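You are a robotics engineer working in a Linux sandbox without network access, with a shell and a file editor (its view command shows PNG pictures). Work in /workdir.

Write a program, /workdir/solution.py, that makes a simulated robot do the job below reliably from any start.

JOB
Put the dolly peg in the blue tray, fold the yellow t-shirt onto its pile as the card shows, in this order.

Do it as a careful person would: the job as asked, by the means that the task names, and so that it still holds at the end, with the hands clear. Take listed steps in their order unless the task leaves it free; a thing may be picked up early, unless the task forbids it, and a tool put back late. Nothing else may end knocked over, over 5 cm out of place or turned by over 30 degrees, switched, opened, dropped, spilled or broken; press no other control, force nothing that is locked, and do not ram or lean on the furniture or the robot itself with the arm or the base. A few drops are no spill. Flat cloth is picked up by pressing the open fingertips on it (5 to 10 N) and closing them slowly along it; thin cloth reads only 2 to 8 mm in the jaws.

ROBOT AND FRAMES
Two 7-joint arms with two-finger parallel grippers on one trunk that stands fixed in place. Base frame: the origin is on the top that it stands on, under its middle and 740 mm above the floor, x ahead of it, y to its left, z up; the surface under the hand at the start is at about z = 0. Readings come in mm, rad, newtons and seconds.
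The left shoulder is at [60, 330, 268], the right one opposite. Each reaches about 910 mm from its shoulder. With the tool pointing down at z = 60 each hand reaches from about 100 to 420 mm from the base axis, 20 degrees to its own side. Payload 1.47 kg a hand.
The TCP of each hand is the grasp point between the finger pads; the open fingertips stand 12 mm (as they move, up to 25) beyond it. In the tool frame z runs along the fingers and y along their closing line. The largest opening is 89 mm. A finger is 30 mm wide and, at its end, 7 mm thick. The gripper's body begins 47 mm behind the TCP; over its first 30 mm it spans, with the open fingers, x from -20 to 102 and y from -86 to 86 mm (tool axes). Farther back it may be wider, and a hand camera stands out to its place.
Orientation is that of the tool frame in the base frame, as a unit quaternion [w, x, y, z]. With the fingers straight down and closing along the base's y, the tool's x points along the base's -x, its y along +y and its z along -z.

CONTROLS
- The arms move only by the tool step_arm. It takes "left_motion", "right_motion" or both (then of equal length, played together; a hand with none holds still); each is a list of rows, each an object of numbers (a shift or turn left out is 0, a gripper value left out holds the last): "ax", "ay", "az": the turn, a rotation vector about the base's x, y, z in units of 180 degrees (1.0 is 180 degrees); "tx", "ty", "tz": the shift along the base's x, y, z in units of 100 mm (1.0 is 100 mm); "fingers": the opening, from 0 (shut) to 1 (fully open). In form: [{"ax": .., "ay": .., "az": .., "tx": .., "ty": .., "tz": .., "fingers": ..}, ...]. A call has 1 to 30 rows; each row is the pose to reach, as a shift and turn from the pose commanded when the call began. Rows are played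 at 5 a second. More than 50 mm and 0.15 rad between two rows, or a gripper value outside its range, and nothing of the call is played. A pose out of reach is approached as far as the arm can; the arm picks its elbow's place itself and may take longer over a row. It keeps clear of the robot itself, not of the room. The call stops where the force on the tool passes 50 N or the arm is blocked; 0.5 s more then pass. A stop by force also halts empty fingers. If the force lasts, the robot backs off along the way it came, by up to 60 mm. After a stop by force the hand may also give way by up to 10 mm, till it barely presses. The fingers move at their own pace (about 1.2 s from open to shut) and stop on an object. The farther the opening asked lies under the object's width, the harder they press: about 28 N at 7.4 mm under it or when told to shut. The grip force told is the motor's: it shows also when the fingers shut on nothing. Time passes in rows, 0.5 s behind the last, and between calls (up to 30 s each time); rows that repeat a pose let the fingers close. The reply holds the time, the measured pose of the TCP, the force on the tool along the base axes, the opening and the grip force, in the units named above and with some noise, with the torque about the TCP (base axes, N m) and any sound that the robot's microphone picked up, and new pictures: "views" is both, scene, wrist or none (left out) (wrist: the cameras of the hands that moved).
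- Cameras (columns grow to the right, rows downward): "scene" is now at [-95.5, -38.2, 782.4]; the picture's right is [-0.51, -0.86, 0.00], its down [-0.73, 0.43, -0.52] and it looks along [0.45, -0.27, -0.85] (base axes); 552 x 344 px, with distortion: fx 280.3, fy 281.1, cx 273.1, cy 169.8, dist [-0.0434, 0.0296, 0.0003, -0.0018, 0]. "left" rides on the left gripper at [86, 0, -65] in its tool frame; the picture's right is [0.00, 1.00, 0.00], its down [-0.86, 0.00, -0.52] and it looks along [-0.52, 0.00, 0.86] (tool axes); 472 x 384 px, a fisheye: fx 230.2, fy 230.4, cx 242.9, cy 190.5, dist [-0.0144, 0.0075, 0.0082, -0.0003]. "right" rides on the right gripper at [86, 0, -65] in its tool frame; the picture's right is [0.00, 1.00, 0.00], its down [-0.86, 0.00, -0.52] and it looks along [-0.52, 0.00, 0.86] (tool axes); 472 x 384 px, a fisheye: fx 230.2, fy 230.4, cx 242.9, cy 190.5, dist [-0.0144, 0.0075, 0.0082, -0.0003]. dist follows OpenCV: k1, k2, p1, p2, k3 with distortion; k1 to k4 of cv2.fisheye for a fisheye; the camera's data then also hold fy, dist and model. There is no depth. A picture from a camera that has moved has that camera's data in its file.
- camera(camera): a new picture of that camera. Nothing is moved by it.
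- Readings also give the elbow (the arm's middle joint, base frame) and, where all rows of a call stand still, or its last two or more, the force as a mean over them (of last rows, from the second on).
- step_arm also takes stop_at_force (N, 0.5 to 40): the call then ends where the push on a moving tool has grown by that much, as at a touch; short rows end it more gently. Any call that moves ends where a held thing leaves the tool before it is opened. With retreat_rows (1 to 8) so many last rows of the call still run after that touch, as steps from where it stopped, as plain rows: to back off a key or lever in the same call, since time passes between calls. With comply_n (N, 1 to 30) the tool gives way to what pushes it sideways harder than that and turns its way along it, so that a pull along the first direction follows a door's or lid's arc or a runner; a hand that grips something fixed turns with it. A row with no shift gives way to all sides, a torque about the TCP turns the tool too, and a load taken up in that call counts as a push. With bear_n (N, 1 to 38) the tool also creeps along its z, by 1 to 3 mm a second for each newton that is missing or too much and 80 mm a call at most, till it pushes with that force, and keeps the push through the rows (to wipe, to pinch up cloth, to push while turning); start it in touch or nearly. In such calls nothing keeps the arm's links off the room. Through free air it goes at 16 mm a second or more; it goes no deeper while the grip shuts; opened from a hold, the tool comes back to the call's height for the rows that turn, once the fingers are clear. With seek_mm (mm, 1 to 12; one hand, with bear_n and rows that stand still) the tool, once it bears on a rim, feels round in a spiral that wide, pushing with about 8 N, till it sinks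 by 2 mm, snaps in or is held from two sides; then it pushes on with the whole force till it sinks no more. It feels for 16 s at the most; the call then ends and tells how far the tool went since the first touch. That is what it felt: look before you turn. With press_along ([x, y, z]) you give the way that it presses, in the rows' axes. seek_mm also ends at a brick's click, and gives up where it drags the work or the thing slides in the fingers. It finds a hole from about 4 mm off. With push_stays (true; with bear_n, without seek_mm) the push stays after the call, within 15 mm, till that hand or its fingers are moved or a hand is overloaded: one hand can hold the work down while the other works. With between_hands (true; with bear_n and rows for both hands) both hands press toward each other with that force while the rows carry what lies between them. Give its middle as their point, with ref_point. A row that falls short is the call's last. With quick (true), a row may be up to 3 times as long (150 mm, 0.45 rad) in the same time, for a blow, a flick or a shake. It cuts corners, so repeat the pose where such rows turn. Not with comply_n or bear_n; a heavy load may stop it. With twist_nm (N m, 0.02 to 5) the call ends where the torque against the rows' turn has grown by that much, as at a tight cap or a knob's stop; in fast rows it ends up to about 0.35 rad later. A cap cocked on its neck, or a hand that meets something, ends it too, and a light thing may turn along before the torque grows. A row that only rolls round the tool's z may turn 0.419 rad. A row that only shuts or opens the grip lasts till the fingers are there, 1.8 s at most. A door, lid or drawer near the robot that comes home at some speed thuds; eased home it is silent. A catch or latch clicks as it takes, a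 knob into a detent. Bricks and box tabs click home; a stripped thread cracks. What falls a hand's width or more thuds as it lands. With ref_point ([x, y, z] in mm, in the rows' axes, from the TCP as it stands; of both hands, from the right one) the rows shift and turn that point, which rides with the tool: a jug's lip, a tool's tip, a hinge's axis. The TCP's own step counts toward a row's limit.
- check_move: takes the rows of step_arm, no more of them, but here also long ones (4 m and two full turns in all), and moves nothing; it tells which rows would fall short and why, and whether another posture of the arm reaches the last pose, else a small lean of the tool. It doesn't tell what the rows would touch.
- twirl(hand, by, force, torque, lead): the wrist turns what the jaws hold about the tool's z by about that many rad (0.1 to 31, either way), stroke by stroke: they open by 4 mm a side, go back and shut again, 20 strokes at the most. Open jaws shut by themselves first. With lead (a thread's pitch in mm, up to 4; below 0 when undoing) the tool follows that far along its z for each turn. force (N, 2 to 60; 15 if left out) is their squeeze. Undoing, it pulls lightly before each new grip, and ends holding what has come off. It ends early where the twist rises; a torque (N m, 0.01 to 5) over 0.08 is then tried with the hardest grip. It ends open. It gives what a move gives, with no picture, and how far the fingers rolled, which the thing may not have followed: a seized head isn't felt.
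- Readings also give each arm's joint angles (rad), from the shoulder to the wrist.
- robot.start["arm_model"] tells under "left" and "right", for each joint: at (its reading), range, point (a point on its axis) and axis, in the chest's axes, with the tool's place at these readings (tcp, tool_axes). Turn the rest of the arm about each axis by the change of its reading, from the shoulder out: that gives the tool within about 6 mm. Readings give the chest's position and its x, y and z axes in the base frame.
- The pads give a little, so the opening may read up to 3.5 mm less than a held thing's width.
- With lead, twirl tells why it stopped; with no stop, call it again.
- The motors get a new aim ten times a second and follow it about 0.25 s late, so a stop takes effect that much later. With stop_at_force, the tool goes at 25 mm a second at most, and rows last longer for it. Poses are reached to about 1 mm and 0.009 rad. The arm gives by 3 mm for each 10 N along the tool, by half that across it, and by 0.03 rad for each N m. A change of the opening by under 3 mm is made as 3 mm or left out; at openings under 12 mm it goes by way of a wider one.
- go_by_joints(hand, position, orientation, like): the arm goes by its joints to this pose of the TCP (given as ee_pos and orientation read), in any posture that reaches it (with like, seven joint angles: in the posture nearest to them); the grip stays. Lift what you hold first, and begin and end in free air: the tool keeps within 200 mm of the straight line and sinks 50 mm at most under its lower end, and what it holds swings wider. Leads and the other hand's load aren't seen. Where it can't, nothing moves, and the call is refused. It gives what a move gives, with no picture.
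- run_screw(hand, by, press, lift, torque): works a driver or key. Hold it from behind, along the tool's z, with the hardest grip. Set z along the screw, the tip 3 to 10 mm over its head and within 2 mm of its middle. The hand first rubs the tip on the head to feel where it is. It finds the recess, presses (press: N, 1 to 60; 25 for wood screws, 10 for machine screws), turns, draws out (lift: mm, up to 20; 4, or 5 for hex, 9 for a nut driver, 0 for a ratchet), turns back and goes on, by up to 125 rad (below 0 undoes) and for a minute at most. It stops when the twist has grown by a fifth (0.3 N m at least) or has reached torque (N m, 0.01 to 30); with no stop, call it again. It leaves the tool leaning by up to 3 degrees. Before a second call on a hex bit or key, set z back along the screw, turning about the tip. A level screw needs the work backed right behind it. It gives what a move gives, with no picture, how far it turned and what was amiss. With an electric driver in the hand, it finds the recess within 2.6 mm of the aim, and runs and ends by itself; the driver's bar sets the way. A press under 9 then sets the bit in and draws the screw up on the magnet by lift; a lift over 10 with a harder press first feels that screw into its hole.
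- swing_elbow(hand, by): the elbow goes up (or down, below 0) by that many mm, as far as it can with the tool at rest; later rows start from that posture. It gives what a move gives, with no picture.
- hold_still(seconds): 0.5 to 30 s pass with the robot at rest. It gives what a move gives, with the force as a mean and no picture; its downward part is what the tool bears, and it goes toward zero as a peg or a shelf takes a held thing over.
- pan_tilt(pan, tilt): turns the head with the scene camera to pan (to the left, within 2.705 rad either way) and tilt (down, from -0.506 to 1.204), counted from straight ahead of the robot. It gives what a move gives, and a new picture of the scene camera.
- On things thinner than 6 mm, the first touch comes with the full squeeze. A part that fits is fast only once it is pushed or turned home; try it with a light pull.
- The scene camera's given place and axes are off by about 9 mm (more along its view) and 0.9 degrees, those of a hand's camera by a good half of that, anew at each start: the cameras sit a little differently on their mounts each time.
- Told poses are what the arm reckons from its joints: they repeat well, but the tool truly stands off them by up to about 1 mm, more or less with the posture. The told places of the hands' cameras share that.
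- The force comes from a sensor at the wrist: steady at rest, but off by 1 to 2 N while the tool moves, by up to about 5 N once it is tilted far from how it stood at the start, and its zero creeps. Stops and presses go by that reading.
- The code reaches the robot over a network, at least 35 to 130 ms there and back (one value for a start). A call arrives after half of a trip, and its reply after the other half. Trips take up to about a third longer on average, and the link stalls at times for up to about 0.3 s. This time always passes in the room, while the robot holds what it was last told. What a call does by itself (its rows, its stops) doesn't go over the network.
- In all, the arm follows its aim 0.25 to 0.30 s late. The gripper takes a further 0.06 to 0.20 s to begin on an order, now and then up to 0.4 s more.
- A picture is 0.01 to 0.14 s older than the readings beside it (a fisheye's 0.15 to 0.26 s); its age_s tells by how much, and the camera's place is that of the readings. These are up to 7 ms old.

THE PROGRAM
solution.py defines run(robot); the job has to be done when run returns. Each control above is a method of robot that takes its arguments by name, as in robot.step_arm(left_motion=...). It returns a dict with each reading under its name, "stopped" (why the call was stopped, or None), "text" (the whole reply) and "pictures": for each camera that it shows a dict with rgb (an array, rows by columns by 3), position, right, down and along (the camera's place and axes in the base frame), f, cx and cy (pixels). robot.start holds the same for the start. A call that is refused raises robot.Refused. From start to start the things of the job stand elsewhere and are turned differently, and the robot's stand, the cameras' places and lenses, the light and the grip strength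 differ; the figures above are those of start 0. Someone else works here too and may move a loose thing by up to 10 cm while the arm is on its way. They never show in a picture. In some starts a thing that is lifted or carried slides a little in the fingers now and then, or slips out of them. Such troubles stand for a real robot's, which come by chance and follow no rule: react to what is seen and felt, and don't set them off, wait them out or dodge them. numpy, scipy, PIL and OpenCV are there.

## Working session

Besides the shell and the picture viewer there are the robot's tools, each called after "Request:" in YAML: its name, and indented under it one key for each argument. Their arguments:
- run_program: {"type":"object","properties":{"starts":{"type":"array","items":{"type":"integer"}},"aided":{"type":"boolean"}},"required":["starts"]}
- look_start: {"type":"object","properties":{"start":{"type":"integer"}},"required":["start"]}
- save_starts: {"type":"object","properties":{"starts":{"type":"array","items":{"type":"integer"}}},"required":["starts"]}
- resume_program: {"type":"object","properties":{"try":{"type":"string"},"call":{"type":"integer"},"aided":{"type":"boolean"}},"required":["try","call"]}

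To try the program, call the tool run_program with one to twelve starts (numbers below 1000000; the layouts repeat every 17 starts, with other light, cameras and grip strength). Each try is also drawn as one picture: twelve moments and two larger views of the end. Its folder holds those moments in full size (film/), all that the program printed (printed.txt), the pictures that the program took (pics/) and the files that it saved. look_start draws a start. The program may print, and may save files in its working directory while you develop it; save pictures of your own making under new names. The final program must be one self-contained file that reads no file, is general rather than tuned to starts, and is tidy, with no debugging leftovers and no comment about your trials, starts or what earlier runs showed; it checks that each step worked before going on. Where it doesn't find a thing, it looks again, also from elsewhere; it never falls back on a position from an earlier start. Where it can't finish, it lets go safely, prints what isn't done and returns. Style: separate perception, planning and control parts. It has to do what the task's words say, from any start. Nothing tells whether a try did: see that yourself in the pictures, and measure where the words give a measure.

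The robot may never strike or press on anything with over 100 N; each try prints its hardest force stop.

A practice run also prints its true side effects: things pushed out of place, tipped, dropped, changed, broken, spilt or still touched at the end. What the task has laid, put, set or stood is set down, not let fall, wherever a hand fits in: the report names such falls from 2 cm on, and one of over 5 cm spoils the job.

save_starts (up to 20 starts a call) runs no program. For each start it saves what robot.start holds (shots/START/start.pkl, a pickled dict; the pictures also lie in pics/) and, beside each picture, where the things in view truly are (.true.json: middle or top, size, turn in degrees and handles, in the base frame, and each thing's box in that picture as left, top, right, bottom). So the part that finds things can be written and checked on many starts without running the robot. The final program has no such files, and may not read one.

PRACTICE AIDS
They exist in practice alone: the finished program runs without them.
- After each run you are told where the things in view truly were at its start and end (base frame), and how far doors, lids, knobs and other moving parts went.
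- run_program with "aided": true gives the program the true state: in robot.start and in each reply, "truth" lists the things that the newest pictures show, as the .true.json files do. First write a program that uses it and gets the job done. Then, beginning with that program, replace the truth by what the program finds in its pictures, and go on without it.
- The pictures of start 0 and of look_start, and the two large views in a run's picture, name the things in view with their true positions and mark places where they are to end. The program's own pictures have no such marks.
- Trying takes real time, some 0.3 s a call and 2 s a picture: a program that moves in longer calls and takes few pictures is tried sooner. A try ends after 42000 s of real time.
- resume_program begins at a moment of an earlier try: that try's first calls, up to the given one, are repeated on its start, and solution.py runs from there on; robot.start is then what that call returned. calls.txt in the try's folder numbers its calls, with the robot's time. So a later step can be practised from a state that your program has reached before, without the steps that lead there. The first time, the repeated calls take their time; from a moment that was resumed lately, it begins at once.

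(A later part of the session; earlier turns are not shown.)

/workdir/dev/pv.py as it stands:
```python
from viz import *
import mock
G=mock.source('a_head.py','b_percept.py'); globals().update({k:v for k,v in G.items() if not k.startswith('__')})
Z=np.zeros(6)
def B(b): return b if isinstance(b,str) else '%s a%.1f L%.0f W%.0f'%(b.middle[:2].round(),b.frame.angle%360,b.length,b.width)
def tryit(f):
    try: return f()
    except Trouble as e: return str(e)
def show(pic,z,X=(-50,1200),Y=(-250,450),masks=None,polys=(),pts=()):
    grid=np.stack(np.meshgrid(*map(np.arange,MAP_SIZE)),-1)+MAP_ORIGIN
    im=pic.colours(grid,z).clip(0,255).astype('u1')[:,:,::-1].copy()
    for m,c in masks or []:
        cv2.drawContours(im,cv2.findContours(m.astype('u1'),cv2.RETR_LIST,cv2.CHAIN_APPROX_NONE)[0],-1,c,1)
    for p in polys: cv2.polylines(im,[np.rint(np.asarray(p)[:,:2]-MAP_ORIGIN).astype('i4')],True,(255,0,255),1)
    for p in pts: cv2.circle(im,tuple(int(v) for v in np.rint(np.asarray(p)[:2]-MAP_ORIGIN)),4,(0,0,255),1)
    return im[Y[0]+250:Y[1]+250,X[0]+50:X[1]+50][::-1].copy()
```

```bash
cd /workdir; cat src/d_control.py; cd dev; cat mk.sh; cat dbg.py; cat e18.py; cat p34.py; cat meas.py; cat t53.py
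```

```text
# ================================================================ control

FINGER_REACH = 24      # the nearly shut fingertips stand this far beyond the TCP
FULL_GAP = 89
NEARLY_SHUT = 14       # the opening from which a pinch is shut in one go
PRESS = 8              # newtons with which the fingertips bear on the cloth
STEEPEST_SCOOP = math.radians(20)
CALL_ROWS = 4
WRIST_REACH = 633      # farthest that the wrist is sent from the shoulder
WRIST_ROOM = 350       # nearest that a raised wrist is sent to it


class Arm:
    """Kinematics of one arm, in the bench frame."""

    def __init__(self, start, hand):
        model, chest = start['arm_model'][hand], np.array(start['chest position'])
        self.rest = np.array(model['at'])
        self.limits = np.array(model['range'])
        self.points = to_bench(np.array(model['point']) + chest)
        self.axes = to_bench(model['axis'])
        self.tcp = to_bench(np.array(model['tcp']) + chest)
        self.tool = BENCH.inv() * Rotation.from_matrix(np.array(model['tool_axes']).T)
        self.shoulder = np.append(self.points[0, :2], chest[2])

    def forward(self, joints):
        """TCP, tool rotation and the joints' points and axes at these joint angles."""
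        turns = Rotation.from_rotvec(self.axes * (joints - self.rest)[:, None]).as_matrix()
        turn, shift, points, axes = np.eye(3), np.zeros(3), [], []
        for point, axis, own in zip(self.points, self.axes, turns):
            points.append(turn @ point + shift)
            axes.append(turn @ axis)
            shift = shift + turn @ (point - own @ point)
            turn = turn @ own
        return turn @ self.tcp + shift, Rotation.from_matrix(turn) * self.tool, np.array(points), np.array(axes)

    def posture(self, tcp, rotation):
        """Joint angles for a tool frame, with the elbow up."""
        joints = np.array([0.0, 0.2, 0.0, 2.0, 0.0, 0.9, 0.0])
        here = bearing(self.forward(joints)[0] - self.shoulder)
        joints[0] = math.radians(nearest_turn(bearing(tcp - self.shoulder) - here, 0))
        left_over = (self.forward(joints)[1].inv() * rotation).as_rotvec()[2]
        joints[6] = np.clip(left_over, *self.limits[6])
        free = np.arange(7) != 2
        for _ in range(25):
            place, turn, points, axes = self.forward(joints)
            error = np.r_[(tcp - place) / 300, (rotation * turn.inv()).as_rotvec()]
            jacobian = np.vstack([np.cross(axes, place - points).T / 300, axes.T])[:, free]
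            change = np.linalg.solve(jacobian.T @ jacobian + 1e-3 * np.eye(6), jacobian.T @ error)
            joints[free] += change / max(1.0, np.abs(change).max() / 0.4)
            if np.abs(change).max() < 1e-3:
                break
        joints[6] = nearest_turn(joints[6], 0, 2 * math.pi)
        return np.clip(joints, *self.limits.T)

    def frame(self, pose):
        """TCP and rotation for a pose, leaned outward as the reach demands, or inward to keep the elbow off the wall."""
        upright = Rotation.from_euler('yz', [180, pose.yaw], degrees=True)
        wanted = Rotation.from_rotvec(np.radians(np.cross(pose.lean, UP))) * upright
        outward = np.cross(heading(bearing(pose.tip - self.shoulder)), UP)
        extra = 0
        for _ in range(70):
            rotation = Rotation.from_rotvec(math.radians(extra) * outward) * wanted
            x, y, z = rotation.as_matrix().T
            tcp = pose.tip - FINGER_REACH * z + UP * (15 * abs(x[2]) + (7 + (pose.gap or 0) / 2) * abs(y[2]))
            wrist = tcp - 247 * z - self.shoulder
            radial = wrist - z * (wrist @ z)
            if np.linalg.norm(wrist - 76 * radial / np.linalg.norm(radial)) > WRIST_REACH - 25 * (pose.brink is not None):
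                extra += 1
            elif np.linalg.norm(wrist[:2]) < min(WRIST_ROOM, WRIST_ROOM - 60 + 0.6 * pose.tip[2]):
                extra -= 1
            else:
                break
        return tcp, rotation

    def lean(self, pose):
        """The lean that the hand really takes in a pose."""
        return np.degrees(np.arcsin(self.frame(pose)[1].apply(UP) * [1, 1, 0]))


class Rig:
    """Moves the hands and takes pictures."""

    def __init__(self, robot):
        self.robot = robot
        self.reading = robot.start
        self.arms = {hand: Arm(robot.start, hand) for hand in HANDS}

    def width(self, hand):
        return self.reading[hand + '_width']

    def tip(self, hand):
        tcp, rotation = tool_frame(self.reading, hand)
        return tcp + rotation.apply([0, 0, FINGER_REACH])

    def _call(self, control, **arguments):
        try:
            self.reading = control(**arguments)
        except self.robot.Refused as refusal:
            self.reading = self.robot.hold_still(seconds=0.5)
            raise Declined(f'a move was refused ({refusal})')
        if self.reading['stopped'] and 'left the tool' not in self.reading['stopped']:    # the jaws' width tells of losses
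            raise Stopped(f'a move was stopped ({self.reading["stopped"]})')

    def _rows(self, hand, track):
        here, turned = tool_frame(self.reading, hand)
        rows = []
        for tcp, rotation, gap in track:
            shift = BENCH.apply(tcp - here) / 100
            turn = BENCH.apply((rotation * turned.inv()).as_rotvec()) / math.pi
            rows.append(dict(zip(('tx', 'ty', 'tz', 'ax', 'ay', 'az'), map(float, (*shift, *turn)))))
            if gap is not None:
                rows[-1]['fingers'] = float(gap) / FULL_GAP
        return rows

    def _play(self, tracks, **options):
        """Plays, for each hand, a list of (tcp, rotation, gap)."""
        motions = {hand + '_motion': self._rows(hand, track) for hand, track in tracks.items()}
        self._call(self.robot.step_arm, **motions, **options)

    def _spaced(self, ways, step):
        """Tracks from where the hands are through their lists of (tcp, rotation, gap), with rows close enough to be played."""
        frames = {hand: [tool_frame(self.reading, hand), *way] for hand, way in ways.items()}
        tracks = {hand: [] for hand in ways}
        for leg in range(len(next(iter(ways.values())))):
            changes = {hand: (frame[leg + 1][0] - frame[leg][0], (frame[leg + 1][1] * frame[leg][1].inv()).as_rotvec())
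                       for hand, frame in frames.items()}
            rows = max(math.ceil(max(np.linalg.norm(shift) / step, np.linalg.norm(turn) / 0.13, 1) - 0.05)
                       for shift, turn in changes.values())
            for hand, (shift, turn) in changes.items():
                tcp, rotation = frames[hand][leg][:2]
                tracks[hand] += [(tcp + shift * part, Rotation.from_rotvec(turn * part) * rotation, ways[hand][leg][2])
                                 for part in np.arange(1, rows + 1) / rows]
        return tracks

    def _follow(self, ways, step=40.0):
        """Plays long ways in several calls, and goes on from where a call ends early."""
        early = 0
        while any(ways.values()):
            tracks = self._spaced(ways, step)
            count = len(next(iter(tracks.values())))
            part = {hand: track[:math.ceil(count / math.ceil(count / CALL_ROWS))] for hand, track in tracks.items()}
            with suppress(Declined):
                self._play(part)
            misses = np.max([[np.linalg.norm(row[0] - tool_frame(self.reading, hand)[0]) for row in track]
                             for hand, track in part.items()], axis=0)
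            done = len(misses) if misses[-1] < 10 else int(np.argmin(misses)) + (misses.min() < 4)
            early += misses[-1] >= 10
            if early > 3:
                raise Stopped('a hand could not follow its way')
            ways = {hand: track[done:] for hand, track in tracks.items()}

    def move(self, paths, step=40.0):
        """Takes the hands together through their lists of poses, `step` mm to a row at most."""
        self._follow({hand: [(*self.arms[hand].frame(pose), pose.gap) for pose in path] for hand, path in paths.items()}, step)

    def _sunk(self, hand, depth, gap=None):
        tcp, rotation = tool_frame(self.reading, hand)
        return tcp - depth * UP, rotation, gap

    def lower(self, hands, by):
        """Lets hands down slowly, till they touch."""
        with suppress(Stopped):
            self._play({hand: [self._sunk(hand, depth) for depth in np.linspace(0, by, 7)[1:]] for hand in hands}, stop_at_force=3)

    def travel(self, hand, pose):
        """Takes an empty hand through free air to a pose, in a posture with the elbow up."""
        tcp, rotation = self.arms[hand].frame(pose)
        x, y, z, w = (BENCH * rotation).as_quat().tolist()
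        self._call(self.robot.go_by_joints, hand=hand, position=BENCH.apply(tcp).tolist(), orientation=[w, x, y, z],
                   like=self.arms[hand].posture(tcp, rotation).tolist())

    def let_go(self):
        """Sets down what the hands hold and raises them clear of all things on the bench."""
        holding = [hand for hand in HANDS if self.reading[hand + '_gripper_force'] > 5 and self.width(hand) > 0.7]
        if holding:
            height = min(self.tip(hand)[2] for hand in holding)
            if height > 75:
                self._follow({hand: [self._sunk(hand, height - 70)] for hand in holding})
            self.lower(holding, min(height, 70) - 6)
            self.set_gaps(dict.fromkeys(holding, 40))
        for hand in HANDS:
            if self.tip(hand)[2] < 110:
                self._follow({hand: [self._sunk(hand, -rise) for rise in (20, 50, 100)]})

    def photograph(self, hand='right'):
        self._call(self.robot.hold_still, seconds=0.5)
        return self.robot.camera(camera=hand)['pictures'][hand]

    def set_gaps(self, gaps):
        self._play({hand: [self._sunk(hand, 0, gap)] for hand, gap in gaps.items()})

    def _press(self, tracks):
        with suppress(Declined):
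            self._play(tracks, bear_n=PRESS, press_along=[0, 0, -1])

    def _closing_line(self, hand, brink):
        line = tool_frame(self.reading, hand)[1].apply([0, 1, 0])
        return line * np.sign(line @ brink)

    def _thickness_under(self, hand, brink):
        """The height of the cloth that the inner fingertip presses on."""
        corner = 15 * abs(tool_frame(self.reading, hand)[1].apply([1, 0, 0])[2])
        return self.tip(hand)[2] - self._closing_line(hand, brink)[2] * self.width(hand) / 2 - corner

    def _astride(self, hand, brink, step, gap):
        """TCP and rotation that keep, at this opening, one fingertip on the bench and the other `step` mm higher."""
        tcp, rotation = tool_frame(self.reading, hand)
        if brink is None:
            return tcp, rotation
        line = self._closing_line(hand, brink)
        tilt = min(math.atan2(step, gap + 7), STEEPEST_SCOOP) + math.asin(line[2])
        turn = Rotation.from_rotvec(tilt * np.cross(UP, heading(bearing(line))))
        pivot = self.tip(hand) - line * gap / 2 * (self.width(hand) < gap + 2)
        return pivot + turn.apply(tcp - pivot), turn * rotation

    def _closing_row(self, hand, pose, step, gap):
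        """A row that shuts the jaws to this opening and keeps their press, though the fingers reach farther as they shut."""
        tcp, rotation = self._astride(hand, pose.brink, step, gap)
        if pose.anchored:
            tcp = tcp - pose.brink * (self.width(hand) - gap) / 2
        farther = 13 * (self.width(hand) ** 2 - gap ** 2) / FULL_GAP ** 2
        too_deep = np.clip((self.reading[hand + '_force'][2] - PRESS) / 4, -1.5, 1.5)
        return tcp + (0.8 * farther + too_deep) * UP, rotation, gap

    def pinch(self, poses):
        """Presses the open fingertips on the cloth and shuts them along it, step by step."""
        self.move({hand: [pose.moved(35 * UP), pose.moved(3 * UP)] for hand, pose in poses.items()}, step=45)
        self._press({hand: [self._sunk(hand, 0, pose.gap)] * 3 for hand, pose in poses.items()})
        if min(self.reading[hand + '_force'][2] for hand in poses) < PRESS / 2:
            self._press({hand: [self._sunk(hand, 0)] * 2 for hand in poses})
        steps = {hand: self._thickness_under(hand, pose.brink) for hand, pose in poses.items() if pose.brink is not None}
        if steps:
            self._press(self._spaced({hand: [(*self._astride(hand, pose.brink, steps.get(hand), pose.gap), None)]
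                                      for hand, pose in poses.items()}, 10))
        calls = math.ceil(max(pose.gap - NEARLY_SHUT for pose in poses.values()) / 9.5)
        for part in np.linspace(1, 0, calls + 1)[1:]:
            with suppress(Declined):
                self._play({hand: [self._closing_row(hand, pose, steps.get(hand), NEARLY_SHUT + part * (pose.gap - NEARLY_SHUT))]
                            for hand, pose in poses.items()})
        with suppress(Declined):
            self._play({hand: [self._sunk(hand, depth, 0) for depth in (1.1, 1.3, 1.5)] for hand in poses})
#!/bin/bash
cd /workdir/dev; cat ../src/a_head.py ../src/b_percept.py ../src/c_plan.py ../src/d_control.py ../src/e_job.py "$@" > ../solution.py


# ---------------------------------------------------------------- development aids
import builtins, pickle, time, functools, traceback
np.set_printoptions(precision=1, suppress=True, linewidth=200)
_LOG = open('log.txt', 'w'); _T0 = time.time(); _N = [0, 0]
def log(*a):
    builtins.print(*a, file=_LOG, flush=True)
_KNOWN = ('time', 'left_', 'right_', 'chest', 'head pan', 'left joints', 'right joints', 'truth')
def fmt(x):
    if isinstance(x, Frame): return 'F(%.0f,%.0f a%.1f)' % (*x.origin[:2], x.angle)
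    if isinstance(x, Folded): return fmt(Box(x.frame, x.length, x.width, x.top)) + ' flank %.0f' % x.flank
    if isinstance(x, Box): return 'Box(%s mid %s L%.0f W%.0f top%.0f)' % (fmt(x.frame), x.middle[:2].round(), x.length, x.width, x.top)
    if isinstance(x, HalfFolded): return 'Half(%s corner %s tip %s)' % (fmt(x.frame), x.frame.local(x.hem_corner).round(), x.frame.local(x.sleeve_tip).round())
    if isinstance(x, tuple): return ' '.join(map(fmt, x))
    if hasattr(x, 'frame'): return '%s %s' % (fmt(x.frame), {k: round(float(v)) for k, v in vars(x).items() if np.isscalar(v)})
    return str(x)
def note(rig, tag):
    r = rig.reading; _N[1] += 1
    log(tag, '#%d t=%.1f real=%.0f' % (_N[1], r['time'], time.time() - _T0), ' | '.join('%s %s F%s w%.1f q7=%.2f eY%.0f' % (h[0], rig.tip(h).round().astype(int), np.round(r[h + '_force']).astype(int), r[h + '_width'], r[h + '_joint angles'][6], to_bench(r[h + '_elbow'])[1]) for h in HANDS))
    if 'bear' in tag: log('       torque', *['%s %s tilt %.1f z %.1f' % (h[0], (100 * tool_frame(r, h)[1].inv().apply(to_bench(r[h + '_wrist_torque']))).round(), math.degrees(math.asin(tool_frame(r, h)[1].apply([0, 1, 0])[2])), rig.tip(h)[2]) for h in HANDS])
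    for line in r['text'].split('\n'):
        if line.strip() and not line.startswith(_KNOWN): log('     >', line[:300])
_call0 = Rig._call
def _call1(self, control, **a):
    try:
        _call0(self, control, **a)
    except Trouble as e:
        log('    TROUBLE', repr(e)); raise
    finally:
        if 'seconds' in a: _N[1] += 1
        else: note(self, '  ' + ('bear' if 'bear_n' in a else 'jump' if 'like' in a else 'step'))
Rig._call = _call1
def save(rig, cam, name, mount=None):
    r = rig.robot.camera(camera=cam); _N[0] += 1; _N[1] += 1
    f = '%02d_%s' % (_N[0], name)
    pickle.dump(dict(r['pictures'][cam], mount=mount, truth=r.get('truth'), reading={k: v for k, v in r.items() if k not in ('pictures', 'truth')}), open(f + '.pkl', 'wb'))
    log('    pic', f, '#%d' % _N[1])
    for t in r.get('truth') or []:
        if t['name'] == 'yellow t-shirt' and _STAGE[0] not in ('calibrate', 'stow_peg'):
            log('      truth', to_bench(t['own_corners'] + [t['neck']]).round().astype(int).tolist(), 'top', t['top_z'])
    return r['pictures'][cam]
_STAGE = ['']; _JOB = []
def _photo(self, hand='right'):
    self._call(self.robot.hold_still, seconds=0.5)
    return save(self, hand, _STAGE[0], _JOB[0].mount)
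Rig.photograph = _photo
def _traced(name):
    f = globals()[name]
    def g(*a, **k):
        try: out = f(*a, **k)
        except Exception as e:
            log('   ', name, 'FAILED', repr(e)); raise
        log('   ', name, '->', fmt(out * [1, 1, 1, 57, 57, 57] if name == 'fit_mount' else out)); return out
    globals()[name] = g
for _n in [n for n in globals() if n.startswith('find_')] + ['fit_mount', 'height_of', 'plan_workspace', 'cloth_shift']: _traced(_n)
def _staged(name):
    f = getattr(Job, name)
    def g(self, *a, **k):
        _JOB[:] = [self]; _STAGE[0] = name; log('==', name, *map(fmt, a)); return f(self, *a, **k)
    setattr(Job, name, g)
for _n in ('calibrate', 'stow_peg', 'turn_over', 'fold_side', 'fold_hem', 'flip', 'stack', 'see_spread', 'see_half_folded', 'see_strip', 'see_packet', 'see_flipped', 'see_stacked'): _staged(_n)
_take0 = Job.take
def _take1(self, stroke):
    r = _take0(self, stroke); log('    HELD', _STAGE[0], {h: self.rig.width(h) for h in stroke.grips}); return r
Job.take = _take1
_move0 = Rig.move
WATCH = {}
def _move1(self, paths, *a, **k):
    _move0(self, paths, *a, **k)
    for cam in WATCH.get(_STAGE[0], ()): save(self, cam, _STAGE[0] + '_' + cam, _JOB[0].mount)
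Rig.move = _move1
WATCH.update(stack=['right'])
VAR = {}
_run0 = run
_TRAYS = {0: [206, 18], 1: [348, -30], 2: [211, -72], 3: [297, 28], 4: [212, -28], 5: [205, -67], 6: [202, -37], 7: [266, 59], 8: [236, -4], 9: [198, -33], 10: [242, -54], 11: [181, -54], 12: [217, 12], 13: [236, 24], 14: [222, -54], 15: [212, -24], 16: [200, -55]}
_PICK = {4: 1, 5: 2, 8: 3, 9: 0, 10: 1, 11: 2, 12: 3, 13: 0, 15: 1, 2: 2, 6: 3, 14: 0}
_g0 = plan_stack_goal
def plan_stack_goal(*a):
    g = _g0(*a); log('    goal', fmt(g), 'pile', fmt(a[1])); return g
def run(robot):
    tray = [t for t in robot.start.get('truth') or [] if t['name'] == 'blue tray']
    lay = min(_TRAYS, key=lambda k: np.linalg.norm(np.array(_TRAYS[k]) - tray[0]['centre'][:2])) if tray else -1
    n = _PICK.get(lay, 0); v = VAR.get(n, {}); log('variant', n, v, 'layout', lay)
    globals().update(v)
    try:
        _run0(robot)
    except Exception: log(traceback.format_exc()); raise
from p20 import *
f='c_plan.py'
rep(f,"HEM_SLACK = -28  ","HEM_SLACK = -15  ")
rep(f,"SLEEVE_SLACK = 27 ","SLEEVE_SLACK = 16 ")
rep(f,"HEM_SLACK = -15  ","LEAST_SPREAD = 63      # the hands keep at least this far off the middle between them\nHEM_SLACK = -15  ")
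rep(f,'''with its camera on the outside."""
    if hand == 'left':''','''with its camera on the outside."""
    half = max(half, LEAST_SPREAD)
    if hand == 'left':''')
from cr import *
def measure(pe,pile,z=49):
    """silhouette of the stack: size, worst edge against the pile's (189x229) and how far it sticks out of its own rectangle"""
    v=TopView(pe,z); o=min(v.outlines(v.cloth,15000),key=lambda o:np.linalg.norm(centre_of(o)-pile.middle))
    b=fit_box(o,pile.frame.angle,z,straight=(0.08,0.78))
    a,c=b.frame.local(o).T
    st=np.arange(15,185,6); hi=np.array([c[np.abs(a-x)<4].max() for x in st]); lo=np.array([c[np.abs(a-x)<4].min() for x in st])
    pa,pc=pile.frame.local(o).T; pa=pa+(229-pile.length)/2
    return dict(W=np.median(hi-lo),Wmax=np.ptp(c),L=np.ptp(a),far=c.max()-np.median(hi),near=np.median(lo)-c.min(),ang=(b.frame.angle-pile.frame.angle+180)%360-180,
                e_far=pc.max()-94.5,e_near=-94.5-pc.min(),e_fold=-pa.min(),e_collar=pa.max()-229)
def table(items):
    R=[]
    for n,pe,pile in items:
        m=measure(pe,pile); R.append(list(m.values())); print('%-12s'%n,' '.join('%8.0f'%v for v in R[-1]))
    R=np.array(R); print(' '*12,' '.join('%8s'%k for k in m)); print('%-12s'%'mean',' '.join('%8.1f'%v for v in R.mean(0))); print('%-12s'%'std',' '.join('%8.1f'%v for v in R.std(0)));print()
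def dbg(run):
    out=[]
    for d in sorted(glob.glob(f'/workdir/runs/{run:03d}_*')):
        fs=sorted(glob.glob(d+'/*.pkl'))
        def get(n,k=-1):
            x=pickle.load(open([f for f in fs if n in f][k],'rb')); return Picture(x,x['mount'])
        try: out.append((d[-11:],get('see_stacked'),find_printed(get('see_flipped',-2),37,np.array([950.,150,0]))[0]))
        except IndexError: pass
    return out
def clean(run): return [(str(s),session(run,s)[-1],find_printed(session(run,s)[-5],37,np.array([950.,150,0]))[0]) for s in starts(run)]
if __name__=='__main__':
    import sys
    for r in map(int,sys.argv[1:]): table(dbg(r) or clean(r))
from cr import *
import sys,mock
GG=mock.source("a_head.py","b_percept.py","c_plan.py")
run=int(sys.argv[1])
A=[];Bm=[];C=[];lab=[]
for s in starts(run):
    P=session(run,s)
    pile,mark=find_printed(P[-5],37)
    st=find_folded(P[-10],Box(Frame(np.array([330.,165,0]),-14),447,184,6),pile)
    pk=find_folded(P[-8],Box(Frame(np.array([500.,110,0]),st.frame.angle),219,170,14),pile)
    goal=GG["plan_flip_goal"](pk,pile)
    f=find_folded(P[-4],goal,pile,collar_up=True)
    e,_=find_printed(P[-1],52,pile.middle)
    print(s,'strip',B(st),'| packet',B(pk),'b%.0f'%pk.bulge,'| flipped',B(f),'flank%.0f b%.0f'%(f.flank,f.bulge),'| end',pile.frame.local(e.middle).round(),'%.1f'%((e.frame.angle-pile.frame.angle+180)%360-180),'L%.0f W%.0f'%(e.length,e.width))
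    A.append(inframe(P[-4],f.frame,14,A=(-50,270),C=(-140,140),res=0.8,boxes=[(f,(0,0,255))]));lab.append(str(s))
    Bm.append(inframe(P[-8],pk.frame,14,A=(-50,270),C=(-140,140),res=0.8,boxes=[(pk,(0,0,255))]))
mont(A,'m1.png',4,1,lab); mont(Bm,'m2.png',4,1,lab)
```

```bash
cd /workdir/dev; export PYTHONPATH=.:$PYTHONPATH; python t53.py 34; python meas.py 34; cat t57.py; cat p20.py | head -20; cat mj.py
```

```text
93 strip [514. 111.] a348.3 L439 W169 | packet [484. 104.] a347.7 L219 W187 b-5 | flipped [562. 152.] a250.5 L230 W190 flank98 b21 | end [111.   8.] 0.7 L239 W191
94 strip [515. 108.] a348.0 L446 W158 | packet [489. 113.] a346.5 L219 W180 b6 | flipped [571. 212.] a247.7 L223 W186 flank96 b27 | end [112.  -2.] 1.0 L229 W188
96 strip [491. 112.] a347.7 L445 W165 | packet [486. 106.] a347.8 L221 W184 b5 | flipped [580. 160.] a256.9 L218 W178 flank90 b12 | end [111.   9.] 0.2 L224 W188
97 strip [491. 112.] a346.1 L443 W155 | packet [482. 114.] a346.8 L226 W175 b7 | flipped [573. 148.] a257.1 L239 W190 flank102 b39 | end [115. -21.] -0.5 L240 W210
99 strip [502. 113.] a347.9 L443 W165 | packet [488. 107.] a348.6 L215 W179 b-2 | flipped [572. 215.] a252.9 L224 W179 flank90 b9 | end [115.   3.] 3.0 L231 W191
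101 strip [509. 113.] a349.6 L446 W166 | packet [480. 108.] a351.1 L220 W181 b-7 | flipped [574. 216.] a256.0 L226 W178 flank89 b7 | end [114.  -1.] -1.6 L237 W201
102 strip [504. 113.] a347.3 L444 W156 | packet [493. 109.] a349.1 L230 W165 b-12 | flipped [581. 212.] a250.7 L230 W185 flank97 b33 | end [113.  -5.] 3.2 L236 W189
106 strip [506. 113.] a348.0 L443 W164 | packet [484. 111.] a349.6 L219 W180 b-4 | flipped [570. 215.] a253.5 L224 W183 flank95 b21 | end [116.   1.] 3.6 L231 W188
107 strip [528. 110.] a347.1 L447 W162 | packet [484. 110.] a345.7 L223 W182 b-2 | flipped [574. 168.] a257.1 L237 W179 flank89 b6 | end [111.  -5.] -2.0 L241 W196
108 strip [523. 111.] a347.2 L445 W161 | packet [487. 116.] a346.5 L221 W181 b6 | flipped [572. 153.] a253.1 L227 W180 flank92 b13 | end [106.  -3.] -5.8 L230 W183
112 strip [537. 107.] a347.7 L443 W158 | packet [484. 114.] a349.6 L222 W172 b3 | flipped [573. 213.] a243.0 L228 W176 flank88 b12 | end [113.   5.] 4.0 L233 W190
120 strip [569. 116.] a347.4 L446 W163 | packet [489. 130.] a344.3 L221 W183 b5 | flipped [572. 210.] a252.1 L231 W193 flank100 b25 | end [113.  -4.] 3.2 L232 W199
93                187      201      242        6        7        1       14       -3        4        8
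94                183      204      231       11       10       -0        6        8       -2        4
96                188      193      229        3        1        0       12       -7       -2        1
97                209      217      242        3        5       -1       -8       35        0       13
99                188      202      234        3       11        3       12        0       -3       11
101               196      215      241        7       11       -2       10       15        1        9
102               186      197      240        7        2        3        2        7        0       11
106               185      201      234        8        8        3       10        1       -3       12
107               195      205      243        5        5       -2        1       14        7        8
108               181      194      232        5        7       -6       -3       12       11        3
112               190      202      239        6        6        4       16       -2       -2       11
120               193      213      235        9       11        3       10       13       -1        9
                    W     Wmax        L      far     near      ang    e_far   e_near   e_fold e_collar
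mean            190.1    203.5    236.8      6.3      7.0      0.6      6.8      7.9      1.0      8.4
std               7.1      7.4      4.7      2.4      3.3      2.9      6.9     10.9      4.1      3.7

from pv import *
R={93:([698,-564,54],[[675,-679,43],[586,-590,46],[734,-605,50],[617,-540,61],[606,-643,43]],[682,-572],137),
94:([749,-591,55],[[685,-691,43],[638,-586,46],[754,-649,50],[684,-557,65],[638,-623,43]],[739,-597],111),
96:([750,-620,53],[[730,-741,45],[656,-685,46],[771,-679,51],[675,-614,63],[676,-703,44]],[733,-619],143),
97:([671,-534,52],[[682,-642,43],[580,-569,45],[716,-588,50],[586,-553,56],[581,-619,36]],[698,-562],147),
99:([794,-579,54],[[742,-687,43],[682,-605,46],[831,-629,52],[723,-566,56],[701,-651,43]],[783,-580],125),
101:([814,-555,54],[[764,-650,47],[693,-561,46],[847,-610,50],[739,-544,56],[732,-643,43]],[804,-559],132),
102:([731,-526,55],[[684,-615,43],[637,-519,49],[701,-601,48],[676,-473,62],[615,-568,43]],[725,-537],108),
106:([802,-509,54],[[790,-622,43],[701,-552,46],[838,-566,51],[722,-500,56],[720,-593,43]],[797,-512],135),
107:([766,-541,54],[[793,-664,43],[678,-582,52],[819,-582,51],[691,-551,57],[708,-654,43]],[760,-553],152),
108:([754,-604,54],[[761,-712,44],[669,-675,52],[791,-654,50],[680,-617,67],[706,-710,43]],[752,-619],163),
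112:([778,-605,55],[[708,-672,43],[681,-588,45],[771,-672,51],[713,-562,66],[667,-646,43]],[768,-602],103),
120:([727,-572,53],[[699,-692,43],[610,-579,46],[720,-631,47],[661,-542,59],[629,-638,43]],[725,-583],122)}
M=[]
for s,(m,p,c,y) in R.items():
    a=y+135;c=to_bench([*c,0]);fr=Frame(c-114.5*heading(a),a); M.append(np.r_[fr.local(to_bench(m)),fr.local(to_bench(p)).ravel()])
    print(s,'mid',fr.local(to_bench(m)).round(),'pts',fr.local(to_bench(p)).round().astype(int).tolist(),[q[2] for q in p])
print(np.delete(M,3,0).mean(0).round())
from ed import *
import re
def rd(f): return open('/workdir/src/'+f).read()
def wr(f,s): open('/workdir/src/'+f,'w').write(s)
def rep(f,a,b):
    s=rd(f); assert s.count(a)==1,(f,a,s.count(a)); wr(f,s.replace(a,b))
def cut(f,a,b,new):
    s=rd(f); i=s.index(a); j=s.index(b,i) if b else len(s); wr(f,s[:i]+new+s[j:])
if __name__=='__main__':
  rep('a_head.py','from scipy.ndimage','from scipy.interpolate import CubicHermiteSpline\nfrom scipy.ndimage')
  cut('b_percept.py','def find_peg','def spread_outline','''def find_peg(picture, z=8.0):
    """The patch of bare wood that has the shape of a dolly peg and lies on the bench, in the tray or on cloth."""
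    view = TopView(picture, z)
    dyed = view.yellowness > (0.82 * np.median(view.yellowness[view.yellow]) if view.yellow.sum() > 5000 else 0.36)
    pegs = []
    for outline in view.outlines(opened(closed((view.warmth > 0.12) & ~opened(dyed, 3), 2), 3), 700):
        around = outline + 10 * normals_of(outline)
        peg = enclosing_box(outline, z + 8 + 4 * (view.at(view.cloth, around).mean() > 0.3))
        if (85 < peg.length < 115 and 9 < peg.width < 34 and area(outline) > 0.6 * peg.length * peg.width
                and np.median(view.warmth[view.region(outline)]) > 0.19 and view.at(view.cool | view.cloth, around).mean() > 0.8):
"""whole job on the kinematic mock, with stubbed perception"""
import sys,json,pickle,mock,numpy as np
from viz import truth
PILES={1:(925,106,256),4:(922,201,271),5:(931,156,287),10:(965,109,236),14:(963,144,260),16:(966,174,268)}
def trial(n,var={},stub=None):
    G=mock.source('a_head.py','b_percept.py','c_plan.py','d_control.py','e_job.py')
    for k,x in var.items(): G[k]=x
    Box,Frame,heading,tb=G['Box'],G['Frame'],G['heading'],G['to_bench']
    def box(c,a,L,W,top): return Box(Frame(np.array([c[0],c[1],0.])-L/2*heading(a),a),L,W,top)
    tr={t['name']:t for t in truth(n)[::-1]}
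    p=[t for t in truth(n) if 'folded' in t['name'] and t['centre'][2]>20]
    pl=(*tb(p[0]['centre'])[:2],p[0]['yaw']+135) if p else PILES[n]
    pile=box(pl,pl[2],218,179,42); tray=box(tb(tr['blue tray']['centre']),tr['blue tray']['yaw']+135,150,100,30)
    peg=[box(tb(tr['dolly peg']['centre']),tr['dolly peg']['yaw']+45,100,16,16)]
    cx=450 if n in(0,7,8,12,13) else 500
    m=mock.Mock(G,n); m.camera=lambda camera: dict(m.read(),pictures={camera:None})
    G.update(Picture=lambda *a:None,TopView=lambda *a:None,spread_outline=lambda v:None,centre_of=lambda o:np.array([cx,85.,0]),fit_mount=lambda p:np.zeros(6),
      find_tray=lambda p:tray,find_peg=lambda p,z=8:peg[0] if z!=12 else box(tray.middle,tray.frame.angle,100,16,20),find_printed=lambda *a:(pile,pile.middle),height_of=lambda *a:60 if 'stack' in m.stats else 35,cloth_shift=lambda *a:0,
      find_shirt=lambda p,h:G['Shirt'](Frame(np.array([cx,315.,0]),-90),447,517,423),
      find_half_folded=lambda p,e,pl:G['HalfFolded'](Frame(e.frame.point(0,-84),e.frame.angle),447,e.frame.point(0,166),e.frame.point(346,253)),
      find_folded=lambda p,e,pl,collar_up=0:(lambda w:G['Folded'](Frame(e.frame.origin,e.frame.angle+(2 if e.length>300 else 0)),min(e.length,438),w,e.top,w/2))(var.get('W',160)+(0 if e.length>300 else 10)))
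    J=G['Job']; J.holds_peg=lambda s:True
    if stub: stub(G,m)
    for nm in('calibrate','stow_peg','see_pile','turn_over','fold_side','fold_hem','flip','stack'):
        def wrap(f,nm=nm):
            def g(s,*a):
                old=m.tag;m.tag=nm;r=f(s,*a);m.tag=old;return r
            return g
        setattr(J,nm,wrap(getattr(J,nm)))
    G['run'](m); return m
if __name__=='__main__':
    ms=[(n,trial(n)) for n in map(int,sys.argv[1:])]
    for tag in ms[0][1].stats:
        print('%-10s'%tag,' '.join('%s=%.0f(%d)'%(k,*min((m.stats[tag][k],n) for n,m in ms if tag in m.stats)) for k in ms[0][1].stats[tag]))
```

View /workdir/dev/m1.png

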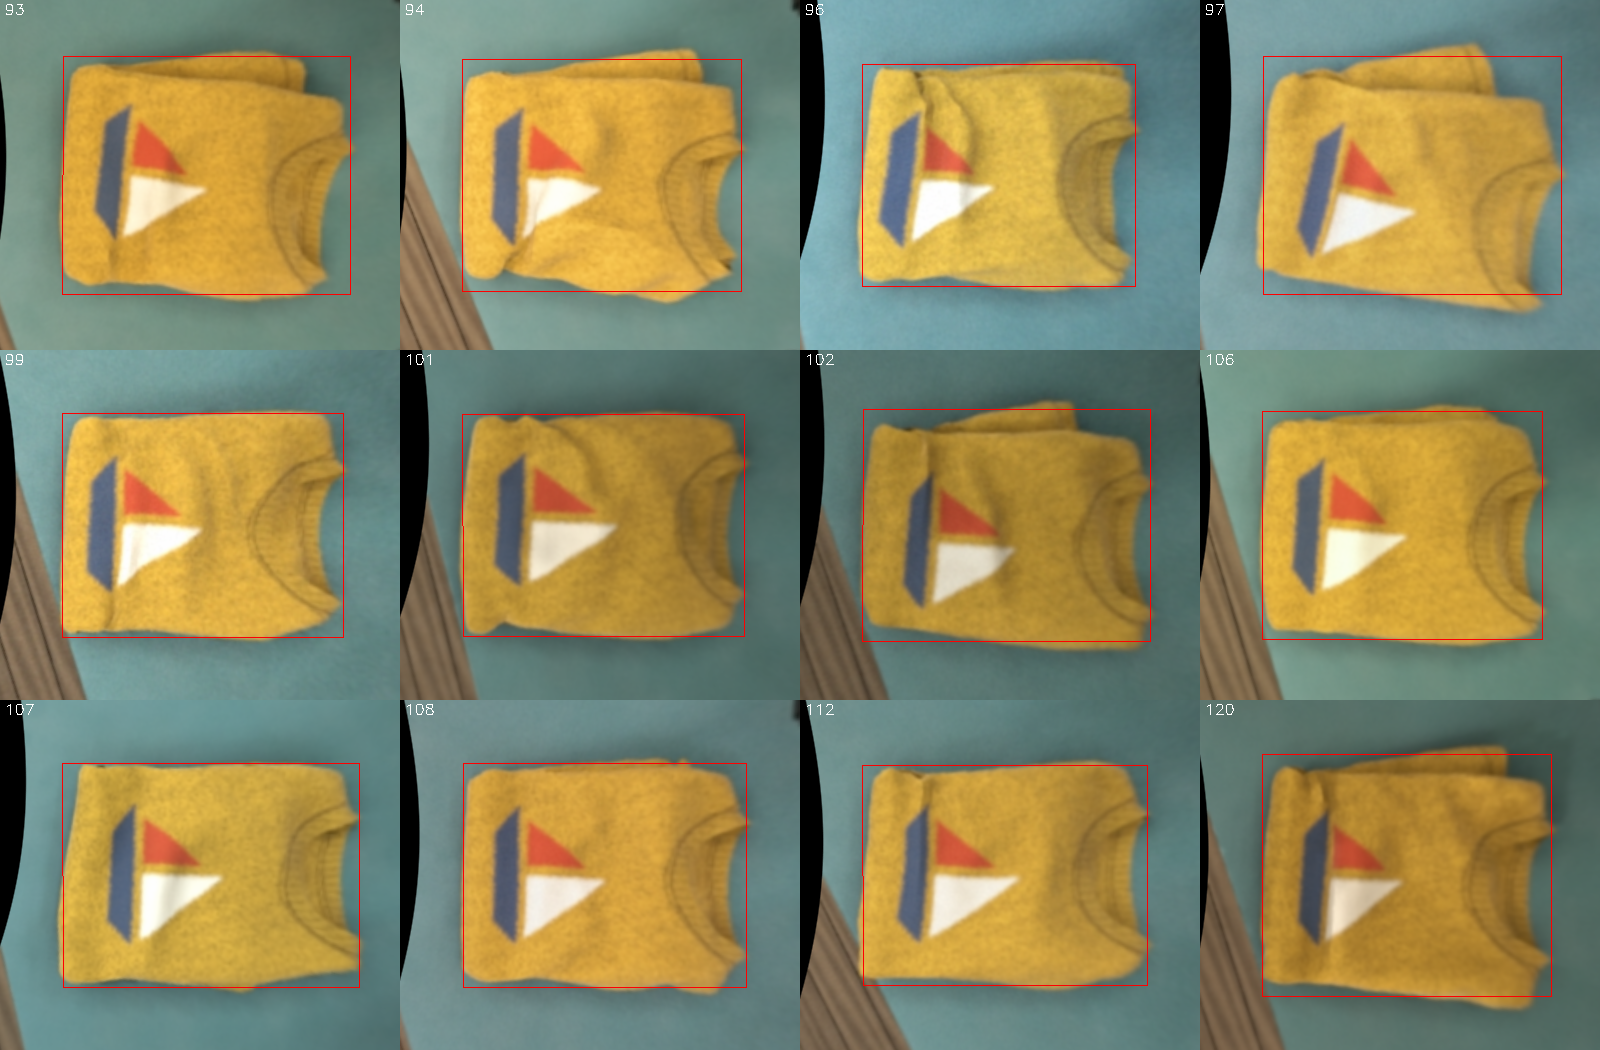

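View /workdir/dev/m2.png

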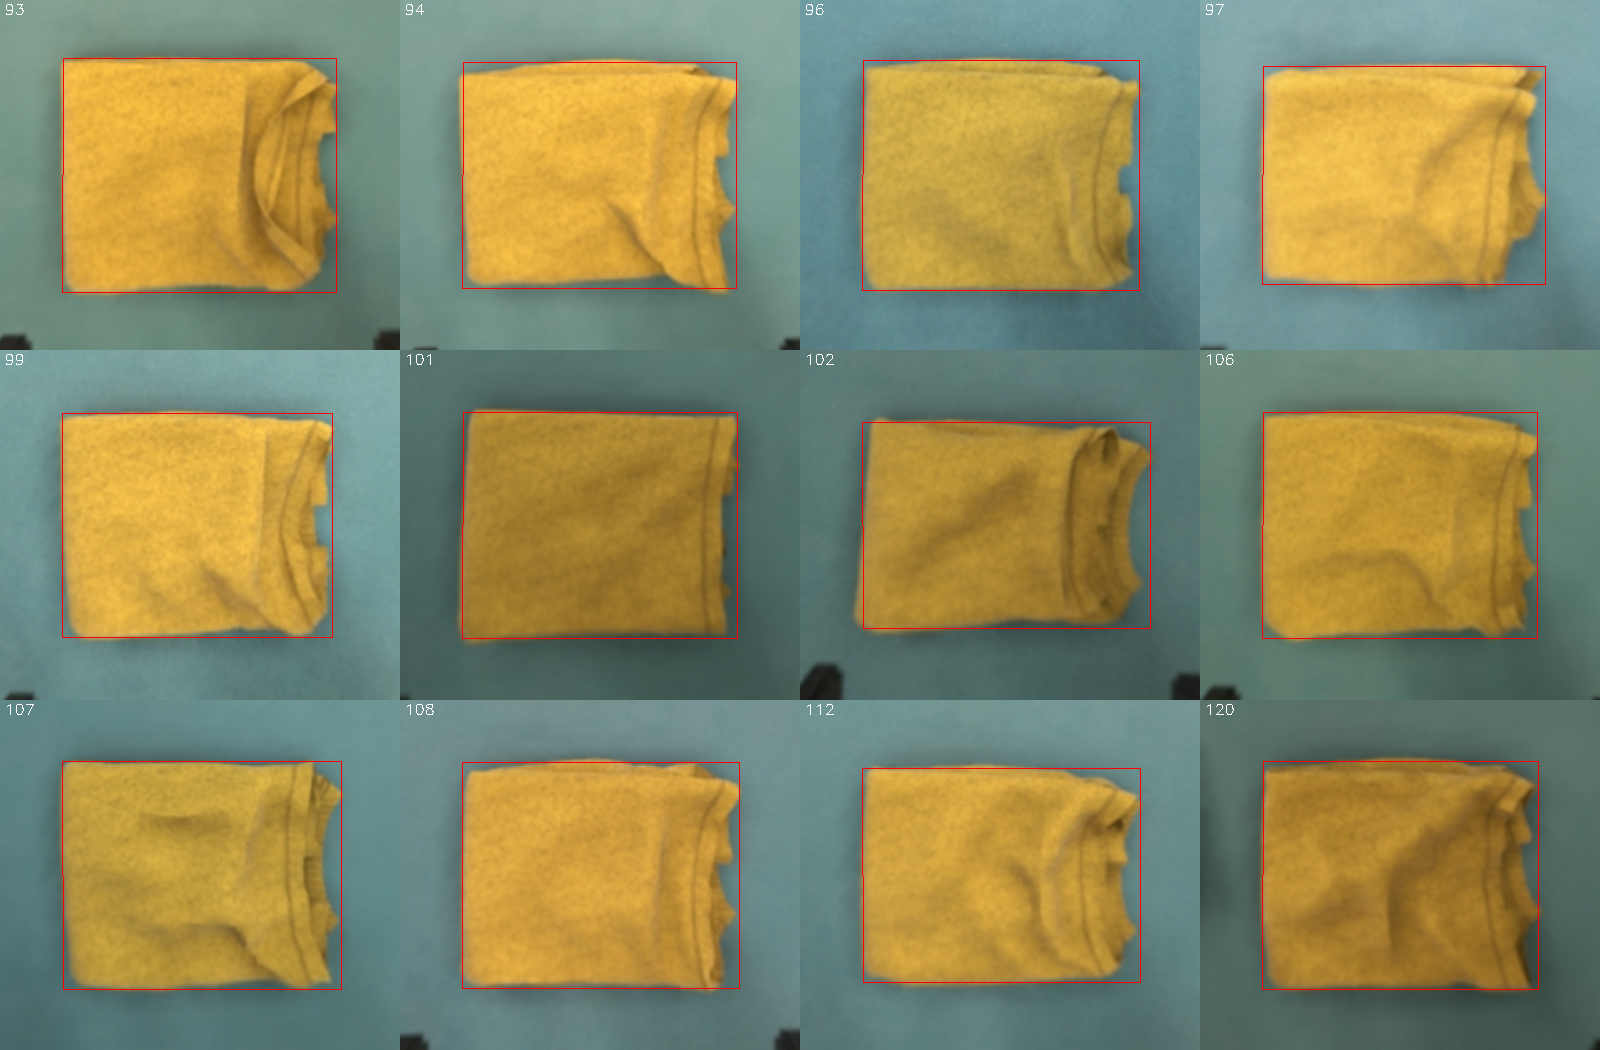

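```bash
cd /workdir/dev; export PYTHONPATH=.:$PYTHONPATH; cat t50.py; cat cr.py; python t50.py 34; ls /workdir/runs | tail -30
```

```text
from cr import *
import sys
run=int(sys.argv[1])
ims=[];lab=[]
for s in starts(run):
    try: P=session(run,s)
    except Exception as e: print(s,e); continue
    print(s,len(P))
    pile,mark=find_printed(P[-5],37)
    p=P[-1]
    ims.append(inframe(p,pile.frame,52,A=(-50,270),C=(-140,140),res=0.8,boxes=[(pile,(0,0,255))]));lab.append(str(s))
mont(ims,'m1.png',4,1,lab)
"""clean runs: pictures from pics/, perception redone offline"""
from pv import *
import json,pickle,re,os
from PIL import Image
def shots(run,s):
    fs=sorted(glob.glob(f'/workdir/runs/{run:03d}_start{s}/pics/*_right.json'))[1:]
    return [dict(json.load(open(f)),rgb=np.array(Image.open(f[:-4]+'png').convert('RGB')),name=os.path.basename(f)[:3]) for f in fs]
def starts(run): return sorted(int(d.split('start')[-1]) for d in glob.glob(f'/workdir/runs/{run:03d}_start*'))
def session(run,s):
    f=f'/workdir/dev/cache/{run}_{s}.pkl'; os.makedirs('/workdir/dev/cache',exist_ok=True)
    if not os.path.exists(f):
        sh=shots(run,s); pickle.dump((sh,fit_mount([Picture(x,Z) for x in sh[1:5]])),open(f,'wb'))
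    sh,m=pickle.load(open(f,'rb')); return [Picture(x,m) for x in sh]
def inframe(P,frame,z,A=(-40,270),C=(-140,140),res=1,boxes=()):
    a,c=np.meshgrid(np.arange(*A,res),np.arange(C[1],C[0],-res))
    im=P.colours(frame.origin[:2]+a[...,None]*frame.along[:2]+c[...,None]*frame.across[:2],z).clip(0,255).astype('u1')[:,:,::-1].copy()
    for b,col in boxes:
        l=frame.local(b.corners); cv2.polylines(im,[np.rint(np.c_[(l[:,0]-A[0])/res,(C[1]-l[:,1])/res]).astype('i4')],True,col,1)
    return im
def widths(P,box,st,pile=None):
    v=TopView(P,box.top); a,c=box.frame.local(v.cloth_near(box.middle,20000,pile)).T
    return [round(float(np.ptp(c[np.abs(a-x)<6]))) for x in st]
93 27
94 27
96 27
97 27
99 28
101 27
102 27
106 27
107 27
108 27
112 27
120 27
031_start70
031_start71
031_start72
031_start73
031_start75
032_start69
033_start103
033_start76
033_start77
033_start79
033_start81
033_start82
033_start85
033_start86
033_start87
033_start89
033_start91
033_start95
034_start101
034_start102
034_start106
034_start107
034_start108
034_start112
034_start120
034_start93
034_start94
034_start96
034_start97
034_start99
```

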